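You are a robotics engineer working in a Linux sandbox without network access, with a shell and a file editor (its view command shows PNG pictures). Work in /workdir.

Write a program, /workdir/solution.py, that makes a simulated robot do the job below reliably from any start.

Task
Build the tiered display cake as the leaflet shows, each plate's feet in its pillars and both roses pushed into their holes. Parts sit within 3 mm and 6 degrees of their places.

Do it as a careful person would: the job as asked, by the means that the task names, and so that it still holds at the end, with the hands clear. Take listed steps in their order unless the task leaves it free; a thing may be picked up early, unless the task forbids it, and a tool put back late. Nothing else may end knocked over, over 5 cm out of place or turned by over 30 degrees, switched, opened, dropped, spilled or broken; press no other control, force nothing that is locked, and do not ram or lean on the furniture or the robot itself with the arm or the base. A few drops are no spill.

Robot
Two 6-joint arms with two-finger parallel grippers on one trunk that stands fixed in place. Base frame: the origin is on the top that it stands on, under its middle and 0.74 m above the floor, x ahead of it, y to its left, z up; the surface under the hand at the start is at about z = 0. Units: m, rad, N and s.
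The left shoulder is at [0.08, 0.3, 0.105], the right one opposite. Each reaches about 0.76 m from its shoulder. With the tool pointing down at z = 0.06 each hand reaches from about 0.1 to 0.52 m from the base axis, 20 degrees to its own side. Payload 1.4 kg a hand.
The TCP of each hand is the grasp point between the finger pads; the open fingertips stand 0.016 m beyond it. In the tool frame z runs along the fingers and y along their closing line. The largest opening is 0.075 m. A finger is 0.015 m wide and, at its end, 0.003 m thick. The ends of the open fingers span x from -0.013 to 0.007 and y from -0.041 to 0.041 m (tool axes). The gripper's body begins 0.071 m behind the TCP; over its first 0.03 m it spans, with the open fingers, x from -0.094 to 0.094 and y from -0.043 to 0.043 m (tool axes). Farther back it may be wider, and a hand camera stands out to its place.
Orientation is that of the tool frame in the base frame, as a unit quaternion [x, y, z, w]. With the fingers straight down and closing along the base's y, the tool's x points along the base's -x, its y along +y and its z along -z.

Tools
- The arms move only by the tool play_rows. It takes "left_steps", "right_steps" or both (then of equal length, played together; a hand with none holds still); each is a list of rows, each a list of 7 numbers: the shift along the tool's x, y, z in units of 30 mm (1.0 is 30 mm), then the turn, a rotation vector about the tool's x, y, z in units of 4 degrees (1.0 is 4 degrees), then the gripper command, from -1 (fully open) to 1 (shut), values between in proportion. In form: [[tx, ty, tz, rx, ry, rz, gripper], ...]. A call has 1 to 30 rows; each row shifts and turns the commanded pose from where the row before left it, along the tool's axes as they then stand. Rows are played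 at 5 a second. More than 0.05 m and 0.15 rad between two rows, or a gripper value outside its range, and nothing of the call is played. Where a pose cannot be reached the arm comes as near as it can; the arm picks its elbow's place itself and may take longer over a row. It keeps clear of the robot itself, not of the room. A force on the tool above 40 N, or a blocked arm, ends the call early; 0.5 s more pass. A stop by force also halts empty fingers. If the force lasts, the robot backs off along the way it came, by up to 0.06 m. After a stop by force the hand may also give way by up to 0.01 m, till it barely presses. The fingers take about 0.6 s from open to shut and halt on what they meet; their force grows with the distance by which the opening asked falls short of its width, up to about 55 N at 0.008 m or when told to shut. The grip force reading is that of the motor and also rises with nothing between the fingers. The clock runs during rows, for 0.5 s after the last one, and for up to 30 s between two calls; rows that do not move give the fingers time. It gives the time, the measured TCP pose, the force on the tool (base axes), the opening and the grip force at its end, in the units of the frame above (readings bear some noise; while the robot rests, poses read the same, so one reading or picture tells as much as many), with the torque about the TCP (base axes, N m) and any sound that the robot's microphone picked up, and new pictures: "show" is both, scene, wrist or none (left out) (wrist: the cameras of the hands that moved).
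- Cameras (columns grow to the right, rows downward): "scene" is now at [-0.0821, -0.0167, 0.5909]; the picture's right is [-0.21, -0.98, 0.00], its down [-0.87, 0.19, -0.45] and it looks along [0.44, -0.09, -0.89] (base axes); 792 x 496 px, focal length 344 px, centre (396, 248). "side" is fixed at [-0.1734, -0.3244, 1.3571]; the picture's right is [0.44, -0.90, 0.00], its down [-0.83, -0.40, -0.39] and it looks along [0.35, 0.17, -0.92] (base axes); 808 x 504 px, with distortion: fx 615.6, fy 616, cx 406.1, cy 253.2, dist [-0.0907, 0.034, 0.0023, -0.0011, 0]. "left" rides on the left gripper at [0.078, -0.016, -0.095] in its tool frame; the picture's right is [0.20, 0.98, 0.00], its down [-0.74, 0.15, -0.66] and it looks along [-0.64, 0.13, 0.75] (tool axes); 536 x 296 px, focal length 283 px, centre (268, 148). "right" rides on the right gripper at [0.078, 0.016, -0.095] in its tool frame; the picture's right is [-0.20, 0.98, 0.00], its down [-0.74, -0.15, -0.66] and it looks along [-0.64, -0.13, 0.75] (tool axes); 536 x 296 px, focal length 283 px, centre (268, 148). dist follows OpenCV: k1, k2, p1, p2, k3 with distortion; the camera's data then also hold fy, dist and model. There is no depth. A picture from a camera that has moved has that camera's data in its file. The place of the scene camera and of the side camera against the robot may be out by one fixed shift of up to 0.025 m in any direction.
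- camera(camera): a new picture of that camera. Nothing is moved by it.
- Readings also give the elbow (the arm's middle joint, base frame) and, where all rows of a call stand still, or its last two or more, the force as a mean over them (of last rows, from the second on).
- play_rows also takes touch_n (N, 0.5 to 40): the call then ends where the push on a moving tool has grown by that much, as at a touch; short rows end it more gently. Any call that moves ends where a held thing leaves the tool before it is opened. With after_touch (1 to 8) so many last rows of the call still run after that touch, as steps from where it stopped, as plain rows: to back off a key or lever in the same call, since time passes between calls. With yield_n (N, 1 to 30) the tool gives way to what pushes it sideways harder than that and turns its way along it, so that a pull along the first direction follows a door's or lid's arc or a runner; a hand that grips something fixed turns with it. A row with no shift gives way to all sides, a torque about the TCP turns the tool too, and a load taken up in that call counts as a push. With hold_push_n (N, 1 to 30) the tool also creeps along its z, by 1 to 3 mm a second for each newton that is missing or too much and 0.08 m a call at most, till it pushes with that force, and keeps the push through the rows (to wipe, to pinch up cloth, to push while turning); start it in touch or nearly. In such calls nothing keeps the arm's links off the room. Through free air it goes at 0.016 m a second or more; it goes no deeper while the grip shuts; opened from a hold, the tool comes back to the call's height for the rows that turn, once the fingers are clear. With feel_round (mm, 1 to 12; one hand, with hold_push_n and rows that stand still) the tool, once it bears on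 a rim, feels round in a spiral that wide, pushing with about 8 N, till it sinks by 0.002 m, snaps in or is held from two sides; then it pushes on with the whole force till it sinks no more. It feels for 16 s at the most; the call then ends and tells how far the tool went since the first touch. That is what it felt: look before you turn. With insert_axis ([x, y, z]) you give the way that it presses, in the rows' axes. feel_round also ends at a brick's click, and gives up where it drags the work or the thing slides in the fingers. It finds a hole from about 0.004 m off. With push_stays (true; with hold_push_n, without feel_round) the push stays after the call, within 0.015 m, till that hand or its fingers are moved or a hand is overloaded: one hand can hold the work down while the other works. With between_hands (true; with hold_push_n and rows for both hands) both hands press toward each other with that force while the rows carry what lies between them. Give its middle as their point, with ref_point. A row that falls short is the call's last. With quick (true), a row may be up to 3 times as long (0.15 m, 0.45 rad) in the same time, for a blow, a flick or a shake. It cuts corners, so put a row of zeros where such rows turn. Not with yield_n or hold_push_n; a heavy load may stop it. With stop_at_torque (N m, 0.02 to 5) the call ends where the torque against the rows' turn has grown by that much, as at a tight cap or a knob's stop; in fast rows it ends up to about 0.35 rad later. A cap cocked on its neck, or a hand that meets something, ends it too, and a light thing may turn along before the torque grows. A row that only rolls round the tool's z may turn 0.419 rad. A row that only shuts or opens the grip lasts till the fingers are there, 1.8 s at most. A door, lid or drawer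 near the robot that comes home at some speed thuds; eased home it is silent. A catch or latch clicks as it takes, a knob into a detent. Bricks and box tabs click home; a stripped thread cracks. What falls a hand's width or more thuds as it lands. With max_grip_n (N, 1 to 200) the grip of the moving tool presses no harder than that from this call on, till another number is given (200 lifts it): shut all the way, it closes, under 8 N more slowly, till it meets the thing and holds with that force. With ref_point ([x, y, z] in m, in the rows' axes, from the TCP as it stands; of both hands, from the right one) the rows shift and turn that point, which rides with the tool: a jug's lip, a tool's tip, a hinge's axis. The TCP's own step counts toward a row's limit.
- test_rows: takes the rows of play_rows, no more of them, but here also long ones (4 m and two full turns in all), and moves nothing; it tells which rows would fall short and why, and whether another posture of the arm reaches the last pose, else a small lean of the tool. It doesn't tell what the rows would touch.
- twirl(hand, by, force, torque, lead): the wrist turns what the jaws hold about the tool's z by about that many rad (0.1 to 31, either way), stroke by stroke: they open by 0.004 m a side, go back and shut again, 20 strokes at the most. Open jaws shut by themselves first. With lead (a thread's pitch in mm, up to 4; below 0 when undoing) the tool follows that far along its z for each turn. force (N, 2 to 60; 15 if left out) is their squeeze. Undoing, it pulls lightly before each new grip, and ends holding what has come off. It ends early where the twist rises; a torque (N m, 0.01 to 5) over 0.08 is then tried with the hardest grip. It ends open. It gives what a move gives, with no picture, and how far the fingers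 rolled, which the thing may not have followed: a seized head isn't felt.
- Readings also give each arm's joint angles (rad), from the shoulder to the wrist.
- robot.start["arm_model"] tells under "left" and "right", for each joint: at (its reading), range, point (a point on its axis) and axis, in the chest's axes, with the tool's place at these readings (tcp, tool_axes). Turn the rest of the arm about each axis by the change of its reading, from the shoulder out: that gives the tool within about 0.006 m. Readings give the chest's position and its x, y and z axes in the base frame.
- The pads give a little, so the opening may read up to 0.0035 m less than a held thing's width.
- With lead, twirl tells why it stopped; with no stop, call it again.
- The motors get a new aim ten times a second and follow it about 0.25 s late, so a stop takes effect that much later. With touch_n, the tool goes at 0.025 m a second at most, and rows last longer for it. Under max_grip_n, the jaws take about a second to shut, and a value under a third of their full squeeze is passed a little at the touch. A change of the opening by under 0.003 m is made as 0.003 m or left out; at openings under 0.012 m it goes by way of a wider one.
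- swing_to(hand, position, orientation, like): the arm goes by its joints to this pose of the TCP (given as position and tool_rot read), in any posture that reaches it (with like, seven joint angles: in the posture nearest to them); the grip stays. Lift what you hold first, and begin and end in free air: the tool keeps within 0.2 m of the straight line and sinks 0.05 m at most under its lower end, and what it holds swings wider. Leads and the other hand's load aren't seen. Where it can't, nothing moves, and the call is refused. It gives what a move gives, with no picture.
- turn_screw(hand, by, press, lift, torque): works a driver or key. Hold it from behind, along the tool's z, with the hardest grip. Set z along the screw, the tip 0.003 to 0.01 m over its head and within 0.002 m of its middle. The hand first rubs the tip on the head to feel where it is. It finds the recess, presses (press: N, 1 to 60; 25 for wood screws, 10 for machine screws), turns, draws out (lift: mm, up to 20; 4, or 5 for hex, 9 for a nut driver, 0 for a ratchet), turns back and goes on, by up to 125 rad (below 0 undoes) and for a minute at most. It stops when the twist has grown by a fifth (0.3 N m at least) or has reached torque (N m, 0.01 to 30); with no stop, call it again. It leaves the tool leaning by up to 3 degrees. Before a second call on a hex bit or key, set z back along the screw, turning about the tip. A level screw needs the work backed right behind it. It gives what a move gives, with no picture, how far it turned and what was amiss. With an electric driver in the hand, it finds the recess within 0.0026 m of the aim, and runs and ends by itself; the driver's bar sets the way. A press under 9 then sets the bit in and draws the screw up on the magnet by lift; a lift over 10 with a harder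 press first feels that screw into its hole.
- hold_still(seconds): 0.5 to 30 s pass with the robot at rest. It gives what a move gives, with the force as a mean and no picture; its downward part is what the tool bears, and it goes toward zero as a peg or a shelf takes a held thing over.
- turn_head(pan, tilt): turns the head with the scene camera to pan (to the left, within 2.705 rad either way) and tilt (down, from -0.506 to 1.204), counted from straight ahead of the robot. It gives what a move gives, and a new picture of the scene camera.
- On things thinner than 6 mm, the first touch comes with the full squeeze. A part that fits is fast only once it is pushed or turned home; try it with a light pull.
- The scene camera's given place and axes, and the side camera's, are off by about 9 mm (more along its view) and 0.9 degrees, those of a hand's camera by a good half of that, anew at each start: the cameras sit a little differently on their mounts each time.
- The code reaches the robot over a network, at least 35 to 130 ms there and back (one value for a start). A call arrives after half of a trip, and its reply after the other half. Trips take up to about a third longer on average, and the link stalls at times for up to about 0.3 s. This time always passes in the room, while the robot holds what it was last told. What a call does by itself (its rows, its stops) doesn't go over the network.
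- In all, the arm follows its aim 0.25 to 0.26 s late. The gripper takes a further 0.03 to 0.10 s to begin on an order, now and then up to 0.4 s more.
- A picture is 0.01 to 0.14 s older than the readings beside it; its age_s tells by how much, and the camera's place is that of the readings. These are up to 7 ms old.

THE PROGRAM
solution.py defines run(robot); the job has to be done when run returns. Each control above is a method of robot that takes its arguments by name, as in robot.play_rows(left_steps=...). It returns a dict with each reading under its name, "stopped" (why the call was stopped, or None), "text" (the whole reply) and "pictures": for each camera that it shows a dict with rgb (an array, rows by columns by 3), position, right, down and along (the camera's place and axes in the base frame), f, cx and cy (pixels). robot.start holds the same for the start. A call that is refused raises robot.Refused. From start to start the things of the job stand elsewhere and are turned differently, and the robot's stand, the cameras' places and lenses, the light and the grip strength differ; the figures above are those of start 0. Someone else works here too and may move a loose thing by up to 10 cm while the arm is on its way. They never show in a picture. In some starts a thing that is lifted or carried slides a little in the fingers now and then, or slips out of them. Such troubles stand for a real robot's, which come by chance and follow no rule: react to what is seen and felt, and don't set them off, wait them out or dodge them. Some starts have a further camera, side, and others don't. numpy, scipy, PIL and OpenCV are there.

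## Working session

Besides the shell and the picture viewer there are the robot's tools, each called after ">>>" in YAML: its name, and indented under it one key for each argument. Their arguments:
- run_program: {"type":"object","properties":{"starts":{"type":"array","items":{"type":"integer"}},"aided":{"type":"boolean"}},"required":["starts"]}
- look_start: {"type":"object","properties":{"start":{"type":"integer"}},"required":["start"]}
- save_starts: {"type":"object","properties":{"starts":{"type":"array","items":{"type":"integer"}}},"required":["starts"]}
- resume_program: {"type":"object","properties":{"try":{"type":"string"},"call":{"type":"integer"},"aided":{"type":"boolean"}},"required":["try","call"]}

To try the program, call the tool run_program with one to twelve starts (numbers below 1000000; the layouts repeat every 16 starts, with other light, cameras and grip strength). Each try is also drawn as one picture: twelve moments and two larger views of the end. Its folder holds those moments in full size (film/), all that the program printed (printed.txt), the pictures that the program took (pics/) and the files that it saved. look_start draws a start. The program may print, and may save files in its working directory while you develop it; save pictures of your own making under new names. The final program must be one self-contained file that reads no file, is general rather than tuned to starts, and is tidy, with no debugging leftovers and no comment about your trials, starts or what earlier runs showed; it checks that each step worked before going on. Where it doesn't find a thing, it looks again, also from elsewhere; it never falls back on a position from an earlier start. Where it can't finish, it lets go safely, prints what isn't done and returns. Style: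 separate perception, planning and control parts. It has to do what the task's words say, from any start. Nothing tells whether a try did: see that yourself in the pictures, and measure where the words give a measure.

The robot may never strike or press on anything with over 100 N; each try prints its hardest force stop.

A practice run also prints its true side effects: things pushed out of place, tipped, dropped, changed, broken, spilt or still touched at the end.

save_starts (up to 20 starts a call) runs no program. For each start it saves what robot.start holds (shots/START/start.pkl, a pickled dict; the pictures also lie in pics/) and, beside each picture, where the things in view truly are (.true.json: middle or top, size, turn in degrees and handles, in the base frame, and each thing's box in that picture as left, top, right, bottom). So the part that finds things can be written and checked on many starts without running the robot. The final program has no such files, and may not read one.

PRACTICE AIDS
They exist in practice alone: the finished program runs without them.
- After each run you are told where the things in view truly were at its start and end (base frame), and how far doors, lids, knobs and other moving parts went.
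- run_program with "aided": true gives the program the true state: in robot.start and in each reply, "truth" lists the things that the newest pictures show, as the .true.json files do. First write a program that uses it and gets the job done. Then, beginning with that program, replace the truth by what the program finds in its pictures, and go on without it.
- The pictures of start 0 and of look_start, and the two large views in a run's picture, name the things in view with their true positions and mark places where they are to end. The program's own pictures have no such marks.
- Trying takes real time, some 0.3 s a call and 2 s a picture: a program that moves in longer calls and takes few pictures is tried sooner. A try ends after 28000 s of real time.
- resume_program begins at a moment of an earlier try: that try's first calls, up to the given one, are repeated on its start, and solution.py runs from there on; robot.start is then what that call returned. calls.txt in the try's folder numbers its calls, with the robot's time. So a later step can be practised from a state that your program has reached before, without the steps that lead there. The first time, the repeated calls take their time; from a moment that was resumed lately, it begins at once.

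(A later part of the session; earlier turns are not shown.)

>>> run_program:
  starts: [44,46,48,49,50,51,52,53,54,55,60,61]

```text
start 44: the program ran to its end; ended at 1369 s after 691 calls; force stops 0; side effects: none; picture: runs/040_start44/film.png
truly, at the start (base frame, m): middle cake tier middle [0.29, -0.4, 0.063], turned -90.0 degrees; top cake tier middle [0.455, -0.405, 0.06], turned -90.0 degrees; tall pillar middle [0.177, 0.099, 0.032], turned 41.0 degrees; short pillar middle [0.413, 0.035, 0.009], turned 2.0 degrees; tall pillar middle [0.433, 0.097, 0.032], turned 116.0 degrees; short pillar middle [0.399, 0.332, 0.009], turned 68.0 degrees; tall pillar middle [0.108, 0.193, 0.032], turned 130.0 degrees; short pillar middle [0.177, 0.289, 0.009], turned -144.0 degrees; tall pillar middle [0.425, 0.224, 0.032], turned -166.0 degrees; short pillar middle [0.248, 0.34, 0.009], turned -46.0 degrees; pink sugar rose middle [0.207, 0.074, 0.019], turned -172.0 degrees; red sugar rose middle [0.412, 0.169, 0.019], turned -172.0 degrees; bottom cake tier middle [0.31, -0.15, 0.032], turned -90.0 degrees; leaflet middle [0.594, 0.126, 0.133], turned -90.0 degrees
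truly, at the end (base frame, m): middle cake tier middle [0.309, -0.151, 0.135], turned -90.0 degrees; top cake tier middle [0.31, -0.15, 0.22], turned -90.0 degrees; tall pillar middle [0.347, -0.113, 0.083], turned 78.0 degrees; short pillar middle [0.287, -0.129, 0.176], turned 58.0 degrees; tall pillar middle [0.273, -0.187, 0.083], turned 153.0 degrees; short pillar middle [0.332, -0.172, 0.176], turned -29.0 degrees; tall pillar middle [0.346, -0.187, 0.083], turned 68.0 degrees; short pillar middle [0.288, -0.173, 0.176], turned 31.0 degrees; tall pillar middle [0.273, -0.114, 0.083], turned 109.0 degrees; short pillar middle [0.331, -0.129, 0.176], turned -28.0 degrees; pink sugar rose middle [0.31, -0.15, 0.07], turned 5.0 degrees; red sugar rose middle [0.309, -0.15, 0.25], turned -140.0 degrees; bottom cake tier middle [0.31, -0.15, 0.032], turned -90.0 degrees; leaflet middle [0.594, 0.126, 0.133], turned -90.0 degrees

start 46: the program ran to its end; ended at 1397 s after 716 calls; force stops 0; side effects: none; picture: runs/040_start46/film.png
truly, at the start (base frame, m): middle cake tier middle [0.29, -0.45, 0.063], turned -90.0 degrees; top cake tier middle [0.455, -0.455, 0.06], turned -90.0 degrees; tall pillar middle [0.406, 0.132, 0.032], turned 111.0 degrees; short pillar middle [0.392, 0.0, 0.009], turned 6.0 degrees; tall pillar middle [0.358, 0.305, 0.032], turned -71.0 degrees; short pillar middle [0.214, 0.304, 0.009], turned -42.0 degrees; tall pillar middle [0.422, 0.212, 0.032], turned 127.0 degrees; short pillar middle [0.084, -0.061, 0.009], turned -113.0 degrees; tall pillar middle [0.44, 0.05, 0.032], turned -46.0 degrees; short pillar middle [0.486, -0.156, 0.009], turned -104.0 degrees; pink sugar rose middle [0.197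, 0.212, 0.019], turned -26.0 degrees; red sugar rose middle [0.482, -0.23, 0.019], turned 84.0 degrees; bottom cake tier middle [0.31, -0.2, 0.032], turned -90.0 degrees; leaflet middle [0.581, 0.108, 0.133], turned -86.0 degrees
truly, at the end (base frame, m): middle cake tier middle [0.31, -0.199, 0.135], turned -91.0 degrees; top cake tier middle [0.311, -0.2, 0.22], turned -90.0 degrees; tall pillar middle [0.273, -0.236, 0.083], turned 150.0 degrees; short pillar middle [0.288, -0.177, 0.176], turned -23.0 degrees; tall pillar middle [0.347, -0.237, 0.083], turned -143.0 degrees; short pillar middle [0.333, -0.177, 0.176], turned -111.0 degrees; tall pillar middle [0.273, -0.163, 0.083], turned 57.0 degrees; short pillar middle [0.332, -0.221, 0.176], turned -100.0 degrees; tall pillar middle [0.347, -0.163, 0.083], turned 23.0 degrees; short pillar middle [0.288, -0.221, 0.176], turned 138.0 degrees; pink sugar rose middle [0.31, -0.2, 0.07], turned 22.0 degrees; red sugar rose middle [0.31, -0.2, 0.25], turned 34.0 degrees; bottom cake tier middle [0.31, -0.2, 0.032], turned -90.0 degrees; leaflet middle [0.581, 0.108, 0.133], turned -86.0 degrees
middle tier: the right arm has no clear way
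short pillar: it is not where it was

start 48: the program ran to its end; ended at 1256 s after 669 calls; force stops 0; side effects: none; picture: runs/040_start48/film.png
truly, at the start (base frame, m): middle cake tier middle [0.29, -0.4, 0.063], turned -90.0 degrees; top cake tier middle [0.455, -0.405, 0.06], turned -90.0 degrees; tall pillar middle [0.188, 0.064, 0.032], turned -111.0 degrees; short pillar middle [0.136, -0.097, 0.009], turned 26.0 degrees; tall pillar middle [0.113, 0.194, 0.032], turned 49.0 degrees; short pillar middle [0.217, 0.174, 0.009], turned 101.0 degrees; tall pillar middle [0.445, 0.234, 0.032], turned -107.0 degrees; short pillar middle [0.495, -0.13, 0.009], turned -177.0 degrees; tall pillar middle [0.214, 0.11, 0.032], turned 165.0 degrees; short pillar middle [0.412, 0.027, 0.009], turned 133.0 degrees; pink sugar rose middle [0.467, -0.037, 0.019], turned 66.0 degrees; red sugar rose middle [0.439, 0.167, 0.019], turned 26.0 degrees; bottom cake tier middle [0.31, -0.15, 0.032], turned -90.0 degrees; leaflet middle [0.606, 0.101, 0.133], turned -89.0 degrees
truly, at the end (base frame, m): middle cake tier middle [0.309, -0.15, 0.135], turned -90.0 degrees; top cake tier middle [0.311, -0.15, 0.22], turned -90.0 degrees; tall pillar middle [0.273, -0.187, 0.083], turned -30.0 degrees; short pillar middle [0.332, -0.172, 0.176], turned 170.0 degrees; tall pillar middle [0.347, -0.187, 0.083], turned -40.0 degrees; short pillar middle [0.288, -0.172, 0.176], turned 15.0 degrees; tall pillar middle [0.347, -0.113, 0.083], turned -155.0 degrees; short pillar middle [0.288, -0.128, 0.176], turned 34.0 degrees; tall pillar middle [0.273, -0.113, 0.083], turned -155.0 degrees; short pillar middle [0.332, -0.128, 0.176], turned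 -11.0 degrees; pink sugar rose middle [0.31, -0.151, 0.07], turned 177.0 degrees; red sugar rose middle [0.31, -0.15, 0.25], turned 25.0 degrees; bottom cake tier middle [0.31, -0.15, 0.032], turned -90.0 degrees

start 49: the program ran to its end; ended at 1275 s after 680 calls; force stops 0; side effects: none; picture: runs/040_start49/film.png
truly, at the start (base frame, m): middle cake tier middle [0.29, -0.4, 0.063], turned -90.0 degrees; top cake tier middle [0.455, -0.405, 0.06], turned -90.0 degrees; tall pillar middle [0.156, -0.013, 0.032], turned -5.0 degrees; short pillar middle [0.309, 0.344, 0.009], turned 115.0 degrees; tall pillar middle [0.095, 0.071, 0.032], turned -99.0 degrees; short pillar middle [0.424, 0.037, 0.009], turned -128.0 degrees; tall pillar middle [0.198, 0.373, 0.032], turned -22.0 degrees; short pillar middle [0.489, -0.197, 0.009], turned -112.0 degrees; tall pillar middle [0.311, -0.006, 0.032], turned -81.0 degrees; short pillar middle [0.426, 0.209, 0.009], turned -115.0 degrees; pink sugar rose middle [0.175, 0.071, 0.019], turned -126.0 degrees; red sugar rose middle [0.427, 0.104, 0.019], turned -140.0 degrees; bottom cake tier middle [0.31, -0.15, 0.032], turned -90.0 degrees; leaflet middle [0.607, 0.116, 0.133], turned -89.0 degrees
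truly, at the end (base frame, m): middle cake tier middle [0.31, -0.151, 0.135], turned -90.0 degrees; top cake tier middle [0.31, -0.15, 0.22], turned -90.0 degrees; tall pillar middle [0.273, -0.187, 0.083], turned -25.0 degrees; short pillar middle [0.333, -0.172, 0.176], turned -30.0 degrees; tall pillar middle [0.347, -0.187, 0.083], turned -89.0 degrees; short pillar middle [0.289, -0.172, 0.176], turned 101.0 degrees; tall pillar middle [0.347, -0.113, 0.083], turned 158.0 degrees; short pillar middle [0.289, -0.129, 0.176], turned 110.0 degrees; tall pillar middle [0.274, -0.113, 0.083], turned -19.0 degrees; short pillar middle [0.332, -0.129, 0.176], turned -30.0 degrees; pink sugar rose middle [0.31, -0.151, 0.07], turned -156.0 degrees; red sugar rose middle [0.31, -0.15, 0.25], turned -110.0 degrees; bottom cake tier middle [0.31, -0.15, 0.032], turned -90.0 degrees
middle tier: the left hand cannot get to it
short pillar: a straight move of the left arm leaves its reach

start 50: the program ran to its end; ended at 1406 s after 708 calls; force stops 0; side effects: none; picture: runs/040_start50/film.png
truly, at the start (base frame, m): middle cake tier middle [0.29, -0.4, 0.063], turned -90.0 degrees; top cake tier middle [0.455, -0.405, 0.06], turned -90.0 degrees; tall pillar middle [0.427, 0.274, 0.032], turned 166.0 degrees; short pillar middle [0.373, 0.348, 0.009], turned 136.0 degrees; tall pillar middle [0.205, 0.271, 0.032], turned -3.0 degrees; short pillar middle [0.216, 0.025, 0.009], turned 177.0 degrees; tall pillar middle [0.16, 0.255, 0.032], turned -165.0 degrees; short pillar middle [0.415, 0.007, 0.009], turned 106.0 degrees; tall pillar middle [0.134, 0.32, 0.032], turned 35.0 degrees; short pillar middle [0.162, 0.054, 0.009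], turned -145.0 degrees; pink sugar rose middle [0.491, -0.228, 0.019], turned 61.0 degrees; red sugar rose middle [0.136, -0.089, 0.019], turned 153.0 degrees; bottom cake tier middle [0.31, -0.15, 0.032], turned -90.0 degrees; leaflet middle [0.604, 0.053, 0.133], turned -90.0 degrees
truly, at the end (base frame, m): middle cake tier middle [0.311, -0.15, 0.135], turned -89.0 degrees; top cake tier middle [0.311, -0.15, 0.22], turned -90.0 degrees; tall pillar middle [0.347, -0.187, 0.083], turned 67.0 degrees; short pillar middle [0.334, -0.171, 0.176], turned -5.0 degrees; tall pillar middle [0.347, -0.113, 0.083], turned -2.0 degrees; short pillar middle [0.289, -0.127, 0.176], turned 65.0 degrees; tall pillar middle [0.274, -0.187, 0.083], turned -165.0 degrees; short pillar middle [0.333, -0.127, 0.176], turned -142.0 degrees; tall pillar middle [0.273, -0.113, 0.083], turned 15.0 degrees; short pillar middle [0.29, -0.172, 0.176], turned 150.0 degrees; pink sugar rose middle [0.31, -0.15, 0.07], turned 142.0 degrees; red sugar rose middle [0.311, -0.15, 0.25], turned 91.0 degrees; bottom cake tier middle [0.31, -0.15, 0.032], turned -90.0 degrees
tall pillar: the left hand cannot get to it
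tall pillar: the left hand cannot get to it
short pillar: it is no longer where it was

start 51: the program ran to its end; ended at 1415 s after 698 calls; force stops 0; side effects: none; picture: runs/040_start51/film.png
truly, at the start (base frame, m): middle cake tier middle [0.29, -0.45, 0.063], turned -90.0 degrees; top cake tier middle [0.455, -0.455, 0.06], turned -90.0 degrees; tall pillar middle [0.125, -0.009, 0.032], turned -15.0 degrees; short pillar middle [0.358, 0.223, 0.009], turned -100.0 degrees; tall pillar middle [0.15, 0.091, 0.032], turned -163.0 degrees; short pillar middle [0.431, 0.229, 0.009], turned 91.0 degrees; tall pillar middle [0.237, 0.028, 0.032], turned 28.0 degrees; short pillar middle [0.395, 0.09, 0.009], turned 31.0 degrees; tall pillar middle [0.423, 0.16, 0.032], turned -102.0 degrees; short pillar middle [0.499, -0.285, 0.009], turned 81.0 degrees; pink sugar rose middle [0.435, 0.098, 0.019], turned -135.0 degrees; red sugar rose middle [0.201, 0.152, 0.019], turned 151.0 degrees; bottom cake tier middle [0.31, -0.2, 0.032], turned -90.0 degrees; leaflet middle [0.592, 0.063, 0.133], turned -86.0 degrees
truly, at the end (base frame, m): middle cake tier middle [0.311, -0.2, 0.135], turned 0.0 degrees; top cake tier middle [0.311, -0.199, 0.22], turned -90.0 degrees; tall pillar middle [0.347, -0.237, 0.083], turned -93.0 degrees; short pillar middle [0.29, -0.221, 0.176], turned -1.0 degrees; tall pillar middle [0.274, -0.237, 0.083], turned -103.0 degrees; short pillar middle [0.334, -0.221, 0.176], turned 63.0 degrees; tall pillar middle [0.274, -0.163, 0.083], turned 59.0 degrees; short pillar middle [0.29, -0.177, 0.176], turned 127.0 degrees; tall pillar middle [0.347, -0.163, 0.083], turned 159.0 degrees; short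 pillar middle [0.334, -0.177, 0.176], turned 91.0 degrees; pink sugar rose middle [0.31, -0.2, 0.07], turned -87.0 degrees; red sugar rose middle [0.31, -0.2, 0.252], turned 35.0 degrees; bottom cake tier middle [0.31, -0.2, 0.032], turned -90.0 degrees
short pillar: it is not where it was

start 52: the program ran to its end; ended at 1206 s after 611 calls; force stops 0; side effects: none; picture: runs/040_start52/film.png
truly, at the start (base frame, m): middle cake tier middle [0.29, -0.4, 0.063], turned -90.0 degrees; top cake tier middle [0.455, -0.405, 0.06], turned -90.0 degrees; tall pillar middle [0.119, -0.025, 0.032], turned -166.0 degrees; short pillar middle [0.239, 0.084, 0.009], turned -148.0 degrees; tall pillar middle [0.466, 0.129, 0.032], turned -18.0 degrees; short pillar middle [0.424, 0.188, 0.009], turned -33.0 degrees; tall pillar middle [0.425, 0.303, 0.032], turned -7.0 degrees; short pillar middle [0.12, 0.118, 0.009], turned -15.0 degrees; tall pillar middle [0.466, -0.053, 0.032], turned -178.0 degrees; short pillar middle [0.333, 0.292, 0.009], turned -150.0 degrees; pink sugar rose middle [0.248, -0.008, 0.013], turned 30.0 degrees; red sugar rose middle [0.193, 0.253, 0.019], turned -144.0 degrees; bottom cake tier middle [0.31, -0.15, 0.032], turned -90.0 degrees; leaflet middle [0.6, 0.072, 0.133], turned -90.0 degrees
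truly, at the end (base frame, m): middle cake tier middle [0.309, -0.149, 0.135], turned -90.0 degrees; top cake tier middle [0.31, -0.149, 0.22], turned -90.0 degrees; tall pillar middle [0.347, -0.186, 0.083], turned -126.0 degrees; short pillar middle [0.288, -0.127, 0.176], turned 100.0 degrees; tall pillar middle [0.274, -0.113, 0.083], turned -138.0 degrees; short pillar middle [0.332, -0.128, 0.176], turned -29.0 degrees; tall pillar middle [0.347, -0.113, 0.083], turned -137.0 degrees; short pillar middle [0.332, -0.171, 0.176], turned -35.0 degrees; tall pillar middle [0.273, -0.186, 0.083], turned -99.0 degrees; short pillar middle [0.288, -0.171, 0.176], turned 23.0 degrees; pink sugar rose middle [0.31, -0.15, 0.07], turned -96.0 degrees; red sugar rose middle [0.309, -0.149, 0.25], turned 176.0 degrees; bottom cake tier middle [0.31, -0.15, 0.032], turned -90.0 degrees

start 53: the program ran to its end; ended at 1374 s after 711 calls; force stops 0; side effects: none; picture: runs/040_start53/film.png
truly, at the start (base frame, m): middle cake tier middle [0.29, -0.5, 0.063], turned -90.0 degrees; top cake tier middle [0.455, -0.505, 0.06], turned -90.0 degrees; tall pillar middle [0.197, 0.114, 0.032], turned -85.0 degrees; short pillar middle [0.139, -0.032, 0.009], turned -143.0 degrees; tall pillar middle [0.127, 0.128, 0.032], turned -76.0 degrees; short pillar middle [0.422, -0.072, 0.009], turned 96.0 degrees; tall pillar middle [0.194, -0.085, 0.032], turned 91.0 degrees; short pillar middle [0.413, 0.014, 0.009], turned -5.0 degrees; tall pillar middle [0.451, 0.115, 0.032], turned 84.0 degrees; short pillar middle [0.244, -0.021, 0.009], turned 9.0 degrees; pink sugar rose middle [0.203, 0.239, 0.019], turned -154.0 degrees; red sugar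 rose middle [0.472, -0.411, 0.019], turned 115.0 degrees; bottom cake tier middle [0.31, -0.25, 0.032], turned -90.0 degrees; leaflet middle [0.589, 0.042, 0.133], turned -92.0 degrees
truly, at the end (base frame, m): middle cake tier middle [0.311, -0.25, 0.135], turned 0.0 degrees; top cake tier middle [0.311, -0.251, 0.22], turned -90.0 degrees; tall pillar middle [0.347, -0.214, 0.083], turned -18.0 degrees; short pillar middle [0.333, -0.228, 0.176], turned 69.0 degrees; tall pillar middle [0.347, -0.287, 0.083], turned -36.0 degrees; short pillar middle [0.289, -0.229, 0.176], turned 180.0 degrees; tall pillar middle [0.273, -0.287, 0.083], turned 79.0 degrees; short pillar middle [0.333, -0.272, 0.176], turned 140.0 degrees; tall pillar middle [0.273, -0.214, 0.083], turned 14.0 degrees; short pillar middle [0.289, -0.273, 0.176], turned -19.0 degrees; pink sugar rose middle [0.309, -0.25, 0.07], turned 163.0 degrees; red sugar rose middle [0.311, -0.251, 0.25], turned 146.0 degrees; bottom cake tier middle [0.31, -0.25, 0.032], turned -90.0 degrees
pink rose: it does not sit in its place

start 54: the program ran to its end; ended at 1306 s after 656 calls; force stops 0; side effects: none; picture: runs/040_start54/film.png
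truly, at the start (base frame, m): middle cake tier middle [0.29, -0.45, 0.063], turned -90.0 degrees; top cake tier middle [0.455, -0.455, 0.06], turned -90.0 degrees; tall pillar middle [0.134, 0.028, 0.032], turned 113.0 degrees; short pillar middle [0.333, 0.308, 0.009], turned -151.0 degrees; tall pillar middle [0.413, 0.137, 0.032], turned -141.0 degrees; short pillar middle [0.195, -0.033, 0.009], turned 25.0 degrees; tall pillar middle [0.296, 0.268, 0.011], turned 175.0 degrees; short pillar middle [0.197, 0.098, 0.009], turned 174.0 degrees; tall pillar middle [0.118, 0.205, 0.032], turned -74.0 degrees; short pillar middle [0.407, -0.017, 0.009], turned -52.0 degrees; pink sugar rose middle [0.202, 0.17, 0.019], turned -132.0 degrees; red sugar rose middle [0.397, 0.065, 0.019], turned -177.0 degrees; bottom cake tier middle [0.31, -0.2, 0.032], turned -90.0 degrees; leaflet middle [0.566, 0.125, 0.133], turned -94.0 degrees
truly, at the end (base frame, m): middle cake tier middle [0.31, -0.201, 0.135], turned 1.0 degrees; top cake tier middle [0.311, -0.2, 0.22], turned -89.0 degrees; tall pillar middle [0.347, -0.163, 0.083], turned 43.0 degrees; short pillar middle [0.332, -0.178, 0.176], turned -42.0 degrees; tall pillar middle [0.274, -0.237, 0.083], turned -103.0 degrees; short pillar middle [0.288, -0.179, 0.176], turned 54.0 degrees; tall pillar middle [0.273, -0.164, 0.083], turned -27.0 degrees; short pillar middle [0.289, -0.223, 0.176], turned 12.0 degrees; tall pillar middle [0.347, -0.237, 0.083], turned -143.0 degrees; short pillar middle [0.333, -0.222, 0.176], turned 161.0 degrees; pink sugar rose middle [0.31, -0.2, 0.07], turned -113.0 degrees; red sugar rose middle [0.31, -0.2, 0.25], turned -118.0 degrees; bottom cake tier middle [0.31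, -0.2, 0.032], turned -90.0 degrees; leaflet middle [0.566, 0.125, 0.133], turned -94.0 degrees

start 55: the program ran to its end; ended at 1286 s after 665 calls; force stops 0; side effects: none; picture: runs/040_start55/film.png
truly, at the start (base frame, m): middle cake tier middle [0.29, -0.3, 0.063], turned -90.0 degrees; top cake tier middle [0.455, -0.305, 0.06], turned -90.0 degrees; tall pillar middle [0.421, 0.132, 0.032], turned 97.0 degrees; short pillar middle [0.201, 0.188, 0.009], turned 178.0 degrees; tall pillar middle [0.156, 0.184, 0.032], turned -37.0 degrees; short pillar middle [0.148, 0.28, 0.009], turned -130.0 degrees; tall pillar middle [0.421, 0.295, 0.011], turned -104.0 degrees; short pillar middle [0.438, 0.342, 0.009], turned 163.0 degrees; tall pillar middle [0.425, 0.201, 0.032], turned 160.0 degrees; short pillar middle [0.168, 0.109, 0.009], turned -86.0 degrees; pink sugar rose middle [0.249, 0.461, 0.019], turned -154.0 degrees; red sugar rose middle [0.406, 0.269, 0.013], turned -156.0 degrees; leaflet middle [0.59, 0.172, 0.133], turned -84.0 degrees; bottom cake tier middle [0.31, -0.05, 0.032], turned -90.0 degrees
truly, at the end (base frame, m): middle cake tier middle [0.31, -0.049, 0.135], turned -90.0 degrees; top cake tier middle [0.311, -0.049, 0.22], turned -89.0 degrees; tall pillar middle [0.347, -0.087, 0.083], turned 8.0 degrees; short pillar middle [0.289, -0.071, 0.176], turned 29.0 degrees; tall pillar middle [0.273, -0.087, 0.083], turned -7.0 degrees; short pillar middle [0.333, -0.071, 0.176], turned -17.0 degrees; tall pillar middle [0.273, -0.013, 0.083], turned -163.0 degrees; short pillar middle [0.288, -0.027, 0.176], turned -8.0 degrees; tall pillar middle [0.347, -0.013, 0.083], turned 79.0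 degrees; short pillar middle [0.332, -0.027, 0.176], turned -11.0 degrees; pink sugar rose middle [0.31, -0.05, 0.07], turned 66.0 degrees; red sugar rose middle [0.311, -0.049, 0.25], turned 17.0 degrees; bottom cake tier middle [0.31, -0.05, 0.032], turned -90.0 degrees; leaflet middle [0.59, 0.172, 0.133], turned -84.0 degrees

start 60: the program ran to its end; ended at 1360 s after 690 calls; force stops 0; side effects: none; picture: runs/040_start60/film.png
truly, at the start (base frame, m): middle cake tier middle [0.29, -0.4, 0.063], turned -90.0 degrees; top cake tier middle [0.455, -0.405, 0.06], turned -90.0 degrees; tall pillar middle [0.177, 0.099, 0.032], turned 41.0 degrees; short pillar middle [0.413, 0.035, 0.009], turned 2.0 degrees; tall pillar middle [0.433, 0.097, 0.032], turned 116.0 degrees; short pillar middle [0.399, 0.332, 0.009], turned 68.0 degrees; tall pillar middle [0.108, 0.193, 0.032], turned 130.0 degrees; short pillar middle [0.177, 0.289, 0.009], turned -144.0 degrees; tall pillar middle [0.425, 0.224, 0.032], turned -166.0 degrees; short pillar middle [0.248, 0.34, 0.009], turned -46.0 degrees; pink sugar rose middle [0.207, 0.074, 0.019], turned -172.0 degrees; red sugar rose middle [0.412, 0.169, 0.019], turned -172.0 degrees; bottom cake tier middle [0.31, -0.15, 0.032], turned -90.0 degrees; leaflet middle [0.594, 0.126, 0.133], turned -90.0 degrees
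truly, at the end (base frame, m): middle cake tier middle [0.311, -0.149, 0.135], turned 0.0 degrees; top cake tier middle [0.311, -0.15, 0.22], turned -90.0 degrees; tall pillar middle [0.347, -0.113, 0.083], turned 0.0 degrees; short pillar middle [0.289, -0.171, 0.176], turned 53.0 degrees; tall pillar middle [0.273, -0.187, 0.083], turned 135.0 degrees; short pillar middle [0.333, -0.127, 0.176], turned -16.0 degrees; tall pillar middle [0.347, -0.187, 0.083], turned 51.0 degrees; short pillar middle [0.333, -0.171, 0.176], turned 3.0 degrees; tall pillar middle [0.273, -0.113, 0.083], turned 135.0 degrees; short pillar middle [0.289, -0.127, 0.176], turned -31.0 degrees; pink sugar rose middle [0.309, -0.15, 0.07], turned 21.0 degrees; red sugar rose middle [0.31, -0.15, 0.25], turned -172.0 degrees; bottom cake tier middle [0.31, -0.15, 0.032], turned -90.0 degrees; leaflet middle [0.594, 0.126, 0.133], turned -90.0 degrees
pink rose: it does not sit in its place

start 61: the program ran to its end; ended at 1392 s after 704 calls; force stops 0; side effects: none; picture: runs/040_start61/film.png
truly, at the start (base frame, m): middle cake tier middle [0.29, -0.4, 0.063], turned -90.0 degrees; top cake tier middle [0.455, -0.405, 0.06], turned -90.0 degrees; tall pillar middle [0.292, 0.308, 0.032], turned -88.0 degrees; short pillar middle [0.294, -0.025, 0.013], turned -137.0 degrees; tall pillar middle [0.405, 0.099, 0.032], turned -67.0 degrees; short pillar middle [0.178, 0.062, 0.009], turned 165.0 degrees; tall pillar middle [0.123, 0.162, 0.032], turned 77.0 degrees; short pillar middle [0.123, 0.094, 0.009], turned 19.0 degrees; tall pillar middle [0.116, -0.093, 0.032], turned -153.0 degrees; short pillar middle [0.153, -0.024, 0.009], turned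 154.0 degrees; pink sugar rose middle [0.398, 0.187, 0.016], turned -116.0 degrees; red sugar rose middle [0.407, 0.335, 0.019], turned 42.0 degrees; bottom cake tier middle [0.31, -0.15, 0.032], turned -90.0 degrees; leaflet middle [0.568, 0.028, 0.133], turned -85.0 degrees
truly, at the end (base frame, m): middle cake tier middle [0.31, -0.149, 0.135], turned 1.0 degrees; top cake tier middle [0.31, -0.15, 0.22], turned -89.0 degrees; tall pillar middle [0.273, -0.186, 0.083], turned 133.0 degrees; short pillar middle [0.289, -0.172, 0.176], turned -70.0 degrees; tall pillar middle [0.273, -0.113, 0.083], turned -117.0 degrees; short pillar middle [0.333, -0.171, 0.176], turned 172.0 degrees; tall pillar middle [0.347, -0.113, 0.083], turned 23.0 degrees; short pillar middle [0.289, -0.128, 0.176], turned -19.0 degrees; tall pillar middle [0.347, -0.186, 0.083], turned 156.0 degrees; short pillar middle [0.332, -0.127, 0.176], turned -25.0 degrees; pink sugar rose middle [0.31, -0.15, 0.07], turned 25.0 degrees; red sugar rose middle [0.31, -0.15, 0.25], turned 43.0 degrees; bottom cake tier middle [0.31, -0.15, 0.032], turned -90.0 degrees
pink rose: the pictures do not show how it lies in the hand
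pink rose: the pictures do not show how it lies in the hand
short pillar: it is no longer where it was
short pillar: no hand can take it where it lies
short pillar: it is not where it was
```

```bash
cd /workdir && tail -n 28 runs/040_start51/log.txt | cut -c1-190; grep -B14 -A22 SETBACK runs/040_start53/log.txt | cut -c1-170; grep -B14 -A22 SETBACK runs/040_start60/log.txt | cut -c1-170
```

```text
c637 check < [ 0.3074 -0.1998  0.2196] tilt 0.3 az -140 s 0.51> [1.6758 0.053  0.2661] None [0.51]  #166
c637 checkpoint 11 red rose 
c639 stock [<red rose [0.1995 0.1512 0.0191] tilt 0.0 az 121 s 0.51>]  #167
c644 located <red rose [0.1995 0.1512 0.0191] tilt 0.0 az 121 s 0.51> <red rose [0.2007 0.1512 0.0189] tilt 1.4 az -18 s 0.55> None  #168 #169
c644 pick right 3.71 0.049 [-0.5222  0.4049 -0.7506] [-0.6428 -0.     -0.766   0.0077  0.      0.0182] 
c650 hover <red rose [0.2011 0.1515 0.0189] tilt 2.4 az 40 s 0.52> 0.522 None  #170
c659 closing [-1.4466 -0.3828 -1.5189 -0.1018  0.2196  0.1891] 
c660 gripped 0.0338 
c661 onward right 2.91 False [ 0.5422  0.3397 -0.7686] [ 0.3032 -0.2043  0.2652] 
c670 anchor 0.83 [ 0.2267  1.1322 -0.064  -0.2294  0.1314  0.    ] 
c670 anchor 0.627 [ 1.0767  1.6169 -0.2224 -0.2303 -0.0667 -0.    ] 
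c670 anchor 0.731 [ 0.1516  1.5223 -0.7606 -0.1226  0.0743  0.    ] 
c670 held <red rose [ 0.3069 -0.2026  0.2855] tilt 1.9 az 51 s 0.60> [-1.828  -2.5333  1.1529 -1.7682  1.0129  0.0217] None [0.67 0.57 0.52]  #171 #172 #173
c674 anchor 0.74 [ 0.2057  1.5509 -0.7813 -0.1247  0.0863  0.    ] 
c674 anchor 0.8 [ 0.54    1.0933 -0.0091 -0.1908  0.0813  0.    ] 
c674 held <red rose [ 0.309  -0.2005  0.272 ] tilt 1.8 az 15 s 0.65> [-0.1962  0.0313 -0.3441 -0.4558  1.7921  0.0145] None [0.62 0.67]  #174 #175
c674 aimed 0.337 1.79 
c676 lowered 0.011 [ -2.1942  -1.2556 -10.737   -1.1129   2.5056   0.1377] 
c677 pressed 4 0.00969 [-1.1022 -0.2273 -9.636  -0.3632  0.4828  0.393 ] 
c678 pressed 8 0.0066 [ 0.2215  0.0213 -6.5947 -0.2343 -0.0109  0.3294] 
c679 pressed 12 0.0021 [ 1.2705 -0.0071 -2.14   -0.1981 -0.5356  0.3172] 
c680 pressed 16 -0.00481 [ 1.5914 -0.5643  4.7511 -0.1415 -0.898  -0.0433] 
c683 lean [ 1.7188  1.6613 -0.    ] 0.746 None  #176 #177
c692 lean [ 0.0521  0.3497 -0.    ] 0.752 None  #178 #179
c696 anchor 0.733 [ 0.4911  0.6699 -0.8347 -0.1261  0.14    0.    ] 
c696 anchor 0.783 [ 0.5684  0.5587 -0.238  -0.1289 -0.1492 -0.0001] 
c696 check <red rose [ 0.3084 -0.2009  0.2515] tilt 0.8 az 11 s 0.60> [0.4512 1.7844 0.7525] None [0.6 0.6]  #180 #181
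c698 cpu 208 
c114 pressed 16 0.00139 [-0.7487  1.467  -1.4006  0.2539  0.4138 -0.1182] 
c115 pressed 20 0.000973 [-0.6925  1.943  -1.0017  0.4306  0.4295 -0.159 ] 
c120 anchor 0.686 [-0.4826 -0.3303  0.0874 -0.0429  0.1863 -0.0049] 
c120 anchor 0.829 [-0.7348  0.6388  0.3381  0.1969  0.3113  0.1382] 
c120 check <pink rose [ 0.3101 -0.2515  0.0726] tilt 3.8 az 50 s 0.60> [1.8265 2.8256 3.8119] None [0.55 0.63]  #39 #40
c122 anchor 0.686 [-0.4826 -0.3303  0.0874 -0.0429  0.1863 -0.0049] 
c122 anchor 0.829 [-0.7348  0.6388  0.3381  0.1969  0.3113  0.1382] 
c122 anchor 0.655 [-1.0684 -0.2067  0.289   0.0267  0.1587  0.044 ] 
c122 check <pink rose [ 0.3103 -0.2511  0.0726] tilt 1.0 az 40 s 0.62> [1.2436 2.8655 1.0188] None [0.58 0.63 0.66]  #41 #42 #43
c125 anchor 0.686 [-0.4826 -0.3303  0.0874 -0.0429  0.1863 -0.0049] 
c125 anchor 0.829 [-0.7348  0.6388  0.3381  0.1969  0.3113  0.1382] 
c125 anchor 0.655 [-1.0684 -0.2067  0.289   0.0267  0.1587  0.044 ] 
c125 anchor 0.629 [-1.4548 -0.2356 -1.2006 -0.3981  0.1243  0.0306] 
c125 check <pink rose [ 0.3104 -0.2512  0.0725] tilt 0.8 az 26 s 0.66> [1.1304 2.7576 0.7967] None [0.58 0.67 0.66 0.78]  #44 #45 #46 #47
c125 SETBACK it does not sit in its place  
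c125 pick right 2.23 0.049 [ 0.1436  0.0705 -0.9871] [-0.1736 -0.     -0.9848  0.0021  0.      0.0208] 
c129 hover <pink rose [ 0.3098 -0.2514  0.0747] tilt 0.6 az 31 s 0.76> 0.776 None  #48
c136 closing [ 0.119   0.207   0.2545  0.1382 -0.1077 -0.0463] 
c137 gripped 0.0331 
c138 lowered 0.00266 [ 1.1066 -0.3074 -2.6702  0.2449 -0.2409  0.0318] 
c139 pressed 4 0.00248 [ 1.3667 -0.2852 -2.4919  0.2144 -0.1308  0.0785] 
c140 pressed 8 0.00228 [ 1.4012 -0.2682 -2.2911  0.2169 -0.1366  0.0554] 
c141 pressed 12 0.000284 [ 1.7104 -0.1909 -0.291   0.218  -0.1356  0.0252] 
c142 pressed 16 -0.000218 [ 1.9033 -0.4826  0.2121  0.1069 -0.149  -0.0077] 
c143 pressed 20 -0.000319 [ 1.9472 -0.4291  0.313   0.1167 -0.1459 -0.0582] 
c144 pressed 24 -0.000873 [ 2.1349 -0.1498  0.8583  0.2564 -0.3616  0.1027] 
c148 anchoring right [-1.2 -0.5 -0.   0.4  1.  -0.7] 0 
c151 anchor 0.74 [-0.906   0.0274  0.2714  0.087   0.2215  0.0004] 
c151 check <pink rose [ 0.3106 -0.2512  0.0698] tilt 1.4 az -118 s 0.67> [0.749  0.0877 1.3929] None [0.67]  #49
c151 checkpoint 1 tall pillar 
c153 stock [<tall pillar [0.128  0.1273 0.0272] tilt 1.1 az 59 s 0.68> <tall pillar [0.1979 0.1126 0.0306] tilt 0.8 az -14 s 0.57> <short pillar [ 0.2465 -0.0234  0.0076]
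c155 located <tall pillar [0.128  0.1273 0.0272] tilt 1.1 az 59 s 0.68> <tall pillar [0.1275 0.1267 0.0302] tilt 0.9 az 25 s 0.57> None  #51 #52
c155 pick right 0.217 0.038 [ 0.4416  0.2055 -0.8734] [-0.5    -0.     -0.866   0.0225  0.      0.046 ] 
c159 hover <tall pillar [0.1291 0.1264 0.0322] tilt 0.7 az 30 s 0.61> 0.714 None  #53
c168 closing [ 0.4651  0.3428 -1.0549 -0.2077  0.233   0.0681] 
c169 gripped 0.0196 
c170 onward right 0.0567 False [ 0.1988  0.4584 -0.8662] [ 0.3464 -0.2919  0.1156] 
c132 pressed 24 9.76e-05 [ 0.8006  1.2379 -0.099   0.1301 -0.1841  0.2925] 
c133 pressed 28 -0.00356 [ 2.1787  1.929   3.5626  0.5154 -0.8489  0.3126] 
c138 anchor 0.733 [-0.2021 -0.1439  0.0075 -0.058   0.089   0.0486] 
c138 anchor 0.821 [-0.2408 -0.1846  0.2117 -0.067   0.1325  0.0783] 
c138 check <pink rose [ 0.309  -0.1485  0.0726] tilt 2.4 az -73 s 0.64> [0.9684 2.8535 2.3861] None [0.72 0.59]  #44 #45
c141 anchor 0.733 [-0.2021 -0.1439  0.0075 -0.058   0.089   0.0486] 
c141 anchor 0.821 [-0.2408 -0.1846  0.2117 -0.067   0.1325  0.0783] 
c141 anchor 0.625 [-0.1032 -0.1861  0.1814 -0.0111  0.1803  0.0048] 
c141 check <pink rose [ 0.3091 -0.1487  0.0724] tilt 2.1 az -59 s 0.63> [0.958  2.6881 2.0802] None [0.71 0.54 0.67]  #46 #47 #48
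c144 anchor 0.733 [-0.2021 -0.1439  0.0075 -0.058   0.089   0.0486] 
c144 anchor 0.821 [-0.2408 -0.1846  0.2117 -0.067   0.1325  0.0783] 
c144 anchor 0.625 [-0.1032 -0.1861  0.1814 -0.0111  0.1803  0.0048] 
c144 anchor 0.747 [-0.2471 -0.3332  0.1129 -0.0315  0.2311  0.021 ] 
c144 check <pink rose [ 0.309  -0.1487  0.0724] tilt 2.3 az -56 s 0.64> [1.0891 2.6782 2.2818] None [0.74 0.52 0.68 0.69]  #49 #50 #51 #52
c144 SETBACK it does not sit in its place  
c144 pick right 2.28 0.049 [ 0.0755 -0.1111 -0.9909] [-0.1736 -0.     -0.9848  0.0021  0.      0.0208] 
c149 hover <pink rose [ 0.3098 -0.1489  0.0731] tilt 2.2 az -56 s 0.63> 0.616 None  #53
c156 closing [-0.2717  0.2627  0.399  -0.145  -0.0542 -0.139 ] 
c157 gripped 0.0329 
c158 lowered 0.00214 [ 1.1915 -0.0227 -2.1493 -0.243   0.0596  0.1764] 
c159 pressed 4 0.00194 [ 1.4832 -0.1155 -1.9471 -0.2413  0.062   0.1761] 
c160 pressed 8 0.00167 [ 1.8169 -0.0344 -1.6741 -0.1878 -0.0996  0.0392] 
c161 pressed 12 0.00112 [ 2.0722  0.0987 -1.1204 -0.2223  0.3076 -0.0456] 
c162 pressed 16 -0.00159 [ 2.0302 -0.1796  1.5948  0.1311 -0.0078 -0.0648] 
c163 pressed 20 -0.00187 [ 1.728   0.2225  1.8794  0.3397  0.1536 -0.0181] 
c164 pressed 24 -0.00382 [ 3.0895  0.7421  3.8292  0.4384 -0.1712 -0.2098] 
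c170 anchor 0.754 [-0.5433 -0.861   0.2021 -0.1254  0.2529  0.0214] 
c170 check <pink rose [ 0.3095 -0.1488  0.0697] tilt 1.1 az -83 s 0.77> [ 0.611  -0.0164  1.0996] None [0.77]  #54
c170 checkpoint 1 tall pillar 
c171 anchoring left [ 0.7  0.1  0.1  0.1 -0.8  0.4] 0 
c175 stock [<tall pillar [0.1095 0.1959 0.0309] tilt 0.4 az 56 s 0.60> <tall pillar [0.1784 0.1012 0.0312] tilt 0.5 az -9 s 0.56> <short pillar [0.2452 0.339  0.0075] til
c177 located <tall pillar [0.1095 0.1959 0.0309] tilt 0.4 az 56 s 0.60> <tall pillar [0.1098 0.1957 0.0316] tilt 0.4 az 45 s 0.61> None  #56 #57
c177 pick right 1.68 0.038 [-0.5854  0.2704 -0.7643] [ 0.6428  0.     -0.766  -0.0289 -0.      0.0415] 
c179 anchoring right [-0.1  0.8 -1.3  1.1  0.6 -0.1] 0 
c182 hover <tall pillar [0.109  0.1959 0.0312] tilt 0.3 az 36 s 0.60> 0.64 None  #58
c193 closing [ 0.4973 -0.2135  0.6956 -0.1868  0.1398  0.0243] 
c194 gripped 0.0189 
```

```bash
cd /workdir && for c in pink red; do grep -h "check <$c rose" runs/0{36,37,39,40}*/log.txt | sed -E 's/.*> \[ *([^ ]+) +([^ ]+) +([^] ]+).*/\2/' | sort -g | awk '{printf "%.1f ",$1}'; echo; done; grep -B8 -A12 SETBACK runs/040_start46/log.txt | cut -c1-170 | head -24;  grep -B6 -A8 SETBACK runs/040_start49/log.txt | cut -c1-170; grep -B4 -A3 "SETBACK the left" runs/040_start50/log.txt | cut -c1-170
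```

```text
-0.1 -0.1 -0.0 0.1 0.1 0.1 0.1 0.1 0.1 0.1 0.2 0.2 0.2 0.2 0.2 0.2 0.3 0.3 0.3 0.3 0.3 0.3 0.3 0.4 0.5 0.5 0.5 0.5 0.5 0.5 0.6 0.6 0.7 1.4 2.7 2.7 2.8 2.8 2.9 2.9 
0.0 0.1 0.1 0.1 0.1 0.1 0.1 0.2 0.2 0.2 0.2 0.2 0.2 0.3 0.3 0.3 0.3 0.4 0.4 0.4 0.4 0.4 0.4 0.4 0.5 0.5 0.6 0.6 0.6 0.7 0.8 0.9 1.8 3.9 3.9 4.0 
c312 check <tall pillar [ 0.2734 -0.1639  0.0829] tilt 1.1 az -50 s 0.60> [0.6033 0.448  1.1369] None [0.61 0.6 ]  #84 #85
c312 checkpoint 5 middle tier 
c314 stock [<short pillar [ 0.2289 -0.4813  0.0716] tilt 179.0 az 134 s 0.43>]  #86
c314 pick right 7.34 0.026 [ 0.9961  0.0704 -0.0525] [ 0.      0.9986 -0.0523  0.074  -0.002   0.0001] 
c318 hover < [ 0.2898 -0.4492  0.0628] tilt 0.2 az 93 s 0.74> 0.751 None  #87
c330 closing [-0.4885 -0.465   0.897   0.0332  0.017  -0.0472] 
c331 gripped 0.0034 
c333 onward left 4.3 True [ 0.5622 -0.827   0.    ] [0.3691 0.1402 0.146 ] 
c334 SETBACK the right arm has no clear way  
c335 onward left 4.34 True [ 0.649  -0.7608  0.    ] [0.4597 0.224  0.1707] 
c345 anchoring left [-1.1  0.6 -0.1 -0.   1.  -0.5] 0 
c347 held < [0.4036 0.1812 0.1858] tilt 3.0 az 62 s 0.55> [ 0.1238  3.7621 -2.0036 -2.4838  1.417   1.1042] None [0.55 0.56]  #88 #89
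c353 held < [0.4029 0.1834 0.1866] tilt 3.7 az 60 s 0.48> [-0.8056  1.9242  0.8558 -0.5737  0.3878 -0.0023] None [0.44 0.52]  #90 #91
c363 closing [ 0.5786  0.4016 -0.6197  0.0251  0.1555  0.0752] 
c364 gripped 0.0034 
c368 onward left 0 False [-0.2445 -0.9696  0.0012] [ 0.3812 -0.2173  0.1165] 
c377 anchor 0.906 [-0.2495  0.3671 -0.3803  0.0893  0.0433 -0.    ] 
c377 anchor 0.58 [0.7966 1.0355 0.3334 0.1086 0.0486 0.    ] 
c377 held < [ 0.3084 -0.201   0.1678] tilt 1.4 az -176 s 0.62> [-2.0876 -1.6478 -0.7376  0.2155 -1.22   -0.7465] None [0.69 0.54]  #92 #93
c385 anchor 0.586 [ 1.1634  0.7318 -0.0671 -0.0133  0.1171 -0.    ] 
c385 held < [ 0.3097 -0.2012  0.145 ] tilt 0.2 az 103 s 0.52> [-0.9208 -1.8468 -0.3962  0.057  -0.0088 -0.2228] None [0.52]  #94
--
c567 lowered 0.000506 [-0.5719  0.5972 -0.4843 -0.3262 -0.2297  0.4815] 
c572 anchor 0.71 [-0.7988  0.0313  0.2789 -0.0434  0.054  -0.1795] 
c278 hover < [ 0.2933 -0.3987  0.0632] tilt 0.1 az -172 s 0.76> 0.715 None  #84
c281 closing [-0.1856  0.2522  0.5208  0.1749  0.1575 -0.2083] 
c282 gripped 0.0035 
c285 onward left 4.22 True [ 0.7794 -0.6265  0.    ] [0.3869 0.2246 0.1461] 
c295 held < [0.3377 0.1694 0.1615] tilt 3.2 az 112 s 0.65> [-2.2299  0.9681 -1.9625 -3.1617 -1.1427 -0.015 ] None [0.68 0.61]  #85 #86
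c300 held < [0.3393 0.1688 0.1614] tilt 3.8 az 96 s 0.44> [ 1.3659 -0.8941 -0.172  -0.8548  0.7825 -0.057 ] None [0.36 0.52]  #87 #88
c307 SETBACK the left hand cannot get to it  
c308 onward left 4.33 True [ 0.8399 -0.5427 -0.    ] [0.3957 0.1762 0.1679] 
c317 held < [0.3542 0.1132 0.1869] tilt 0.8 az -112 s 0.62> [-1.9599  0.2148  0.9217  0.8018 -0.4906  0.0642] None [0.76 0.5 ]  #89 #90
c324 held < [0.3557 0.1132 0.1865] tilt 0.4 az -156 s 0.49> [ 1.4353 -0.162  -0.3652 -0.6093 -0.0304 -0.0029] None [0.45 0.53]  #91 #92
c329 closing [-0.118   0.393   0.6359 -0.2573 -0.4447  0.0461] 
c330 gripped 0.0034 
c334 onward left 0 False [-0.371  -0.9286 -0.0056] [ 0.3806 -0.1765  0.1162] 
c344 anchor 0 [0. 0. 0. 0. 0. 0.] 
c344 anchor 0.584 [-1.5558 -1.6557 -2.3174  0.4802  0.0535 -0.0607] 
--
c482 anchor 0.83 [-0.2406 -1.0841 -0.087  -0.02   -0.3368 -0.1521] 
c482 held <short pillar [ 0.3046 -0.1719  0.1931] tilt 33.4 az 179 s 0.83> [ 22.0244  -0.4312   3.4324   0.5966 -33.2535  -3.2193] None [0.63 0.88]  #126 #127
c484 anchor 0.795 [-0.2548 -1.0928 -0.0753 -0.0362 -0.3276 -0.1283] 
c484 anchor 0.679 [0.3701 0.0093 0.6705 0.1091 0.0773 0.013 ] 
c484 held <short pillar [ 0.3051 -0.1719  0.1919] tilt 33.0 az 180 s 0.81> [ 0.4277  0.1769 -1.2623  0.3256  0.3784  0.2423] None [0.88 0.59]  #128 #129
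c484 aimed 29.1 33 
c484 SETBACK a straight move of the left arm leaves its reach  
c485 onward right 5.26 True [ 0.2964  0.7253 -0.6213] [0.2924 0.1083 0.1662] 
c492 held <short pillar [0.2943 0.1265 0.1684] tilt 98.8 az -180 s 0.66> [ -0.9673  20.1817  11.3072  -5.7228 -14.3176  27.3646] None [0.5  0.72 0.73]  #130 #131 #132
c492 onward left 6.17 False [ 0.9305  0.0089 -0.3661] [ 0.2827 -0.1724  0.2006] 
c503 anchor 0.804 [-0.1166 -0.763  -0.2458  0.0252 -0.2126 -0.0356] 
c503 anchor 0.76 [ 0.586  -0.1704  0.5421  0.1199  0.0512 -0.0065] 
c503 held <short pillar [ 0.2912 -0.1712  0.2089] tilt 2.7 az -36 s 0.63> [ 0.3105  0.1601 -1.191   1.147   2.0957  0.0174] None [0.62 0.68]  #133 #134
c508 anchor 0.706 [0.3616 0.0406 0.7084 0.1587 0.0171 0.0177] 
c508 anchor 0.773 [-0.163  -0.9056 -0.7378 -0.0352 -0.1966 -0.1474] 
c285 pick left 8.71 0.033 [-0.1668 -0.7529 -0.6367] [ 0.766   0.     -0.6428 -0.0196  0.      0.0213] 
c291 hover <tall pillar [0.1347 0.3185 0.0295] tilt 0.9 az 146 s 0.60> 0.532 None  #90
c294 !! play_rows None [left hand out of reach, approached as far as the arm can: row 2 (row 2: the arm would meet the robot's body; short by 0.006 m and 0.0 rad)] 
c294 anchoring left [ 0.5  0.  -1.3  1.3  0.5  0.1] 0 
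c295 SETBACK the left hand cannot get to it  
c299 stock [<short pillar [0.3735 0.3482 0.0073] tilt 91.2 az 46 s 0.67> <tall pillar [0.1322 0.3185 0.0275] tilt 1.2 az 135 s 0.65>]  #91
c302 located <tall pillar [0.1322 0.3185 0.0275] tilt 1.2 az 135 s 0.65> <tall pillar [0.1339 0.318  0.0299] tilt 1.0 az 139 s 0.51> None  #92 #93
c302 pick left 14 0.033 [-0.1406 -0.7585 -0.6363] [ 0.766   0.     -0.6428 -0.0196 -0.      0.0213] 
c307 hover <tall pillar [0.1344 0.3179 0.0284] tilt 0.9 az 150 s 0.50> 0.519 None  #94
c309 !! play_rows None [left hand out of reach, approached as far as the arm can: row 1 (row 1: the arm would meet the robot's body; short by 0.007 m and 0.0 rad)] 
c309 anchoring left [ 0.  0.  0. -0. -0. -0.] 0 
c310 SETBACK the left hand cannot get to it  
c314 stock [<short pillar [0.374  0.3491 0.008 ] tilt 91.8 az 46 s 0.72> <tall pillar [0.133  0.3184 0.0268] tilt 1.3 az 162 s 0.62>]  #95
c316 located <tall pillar [0.133  0.3184 0.0268] tilt 1.3 az 162 s 0.62> <tall pillar [0.1331 0.3193 0.0296] tilt 0.8 az 132 s 0.62> None  #96 #97
c316 pick left 13.3 0.033 [-0.2251 -0.7371 -0.6371] [ 0.766   0.     -0.6428 -0.0196 -0.      0.0213] 
```

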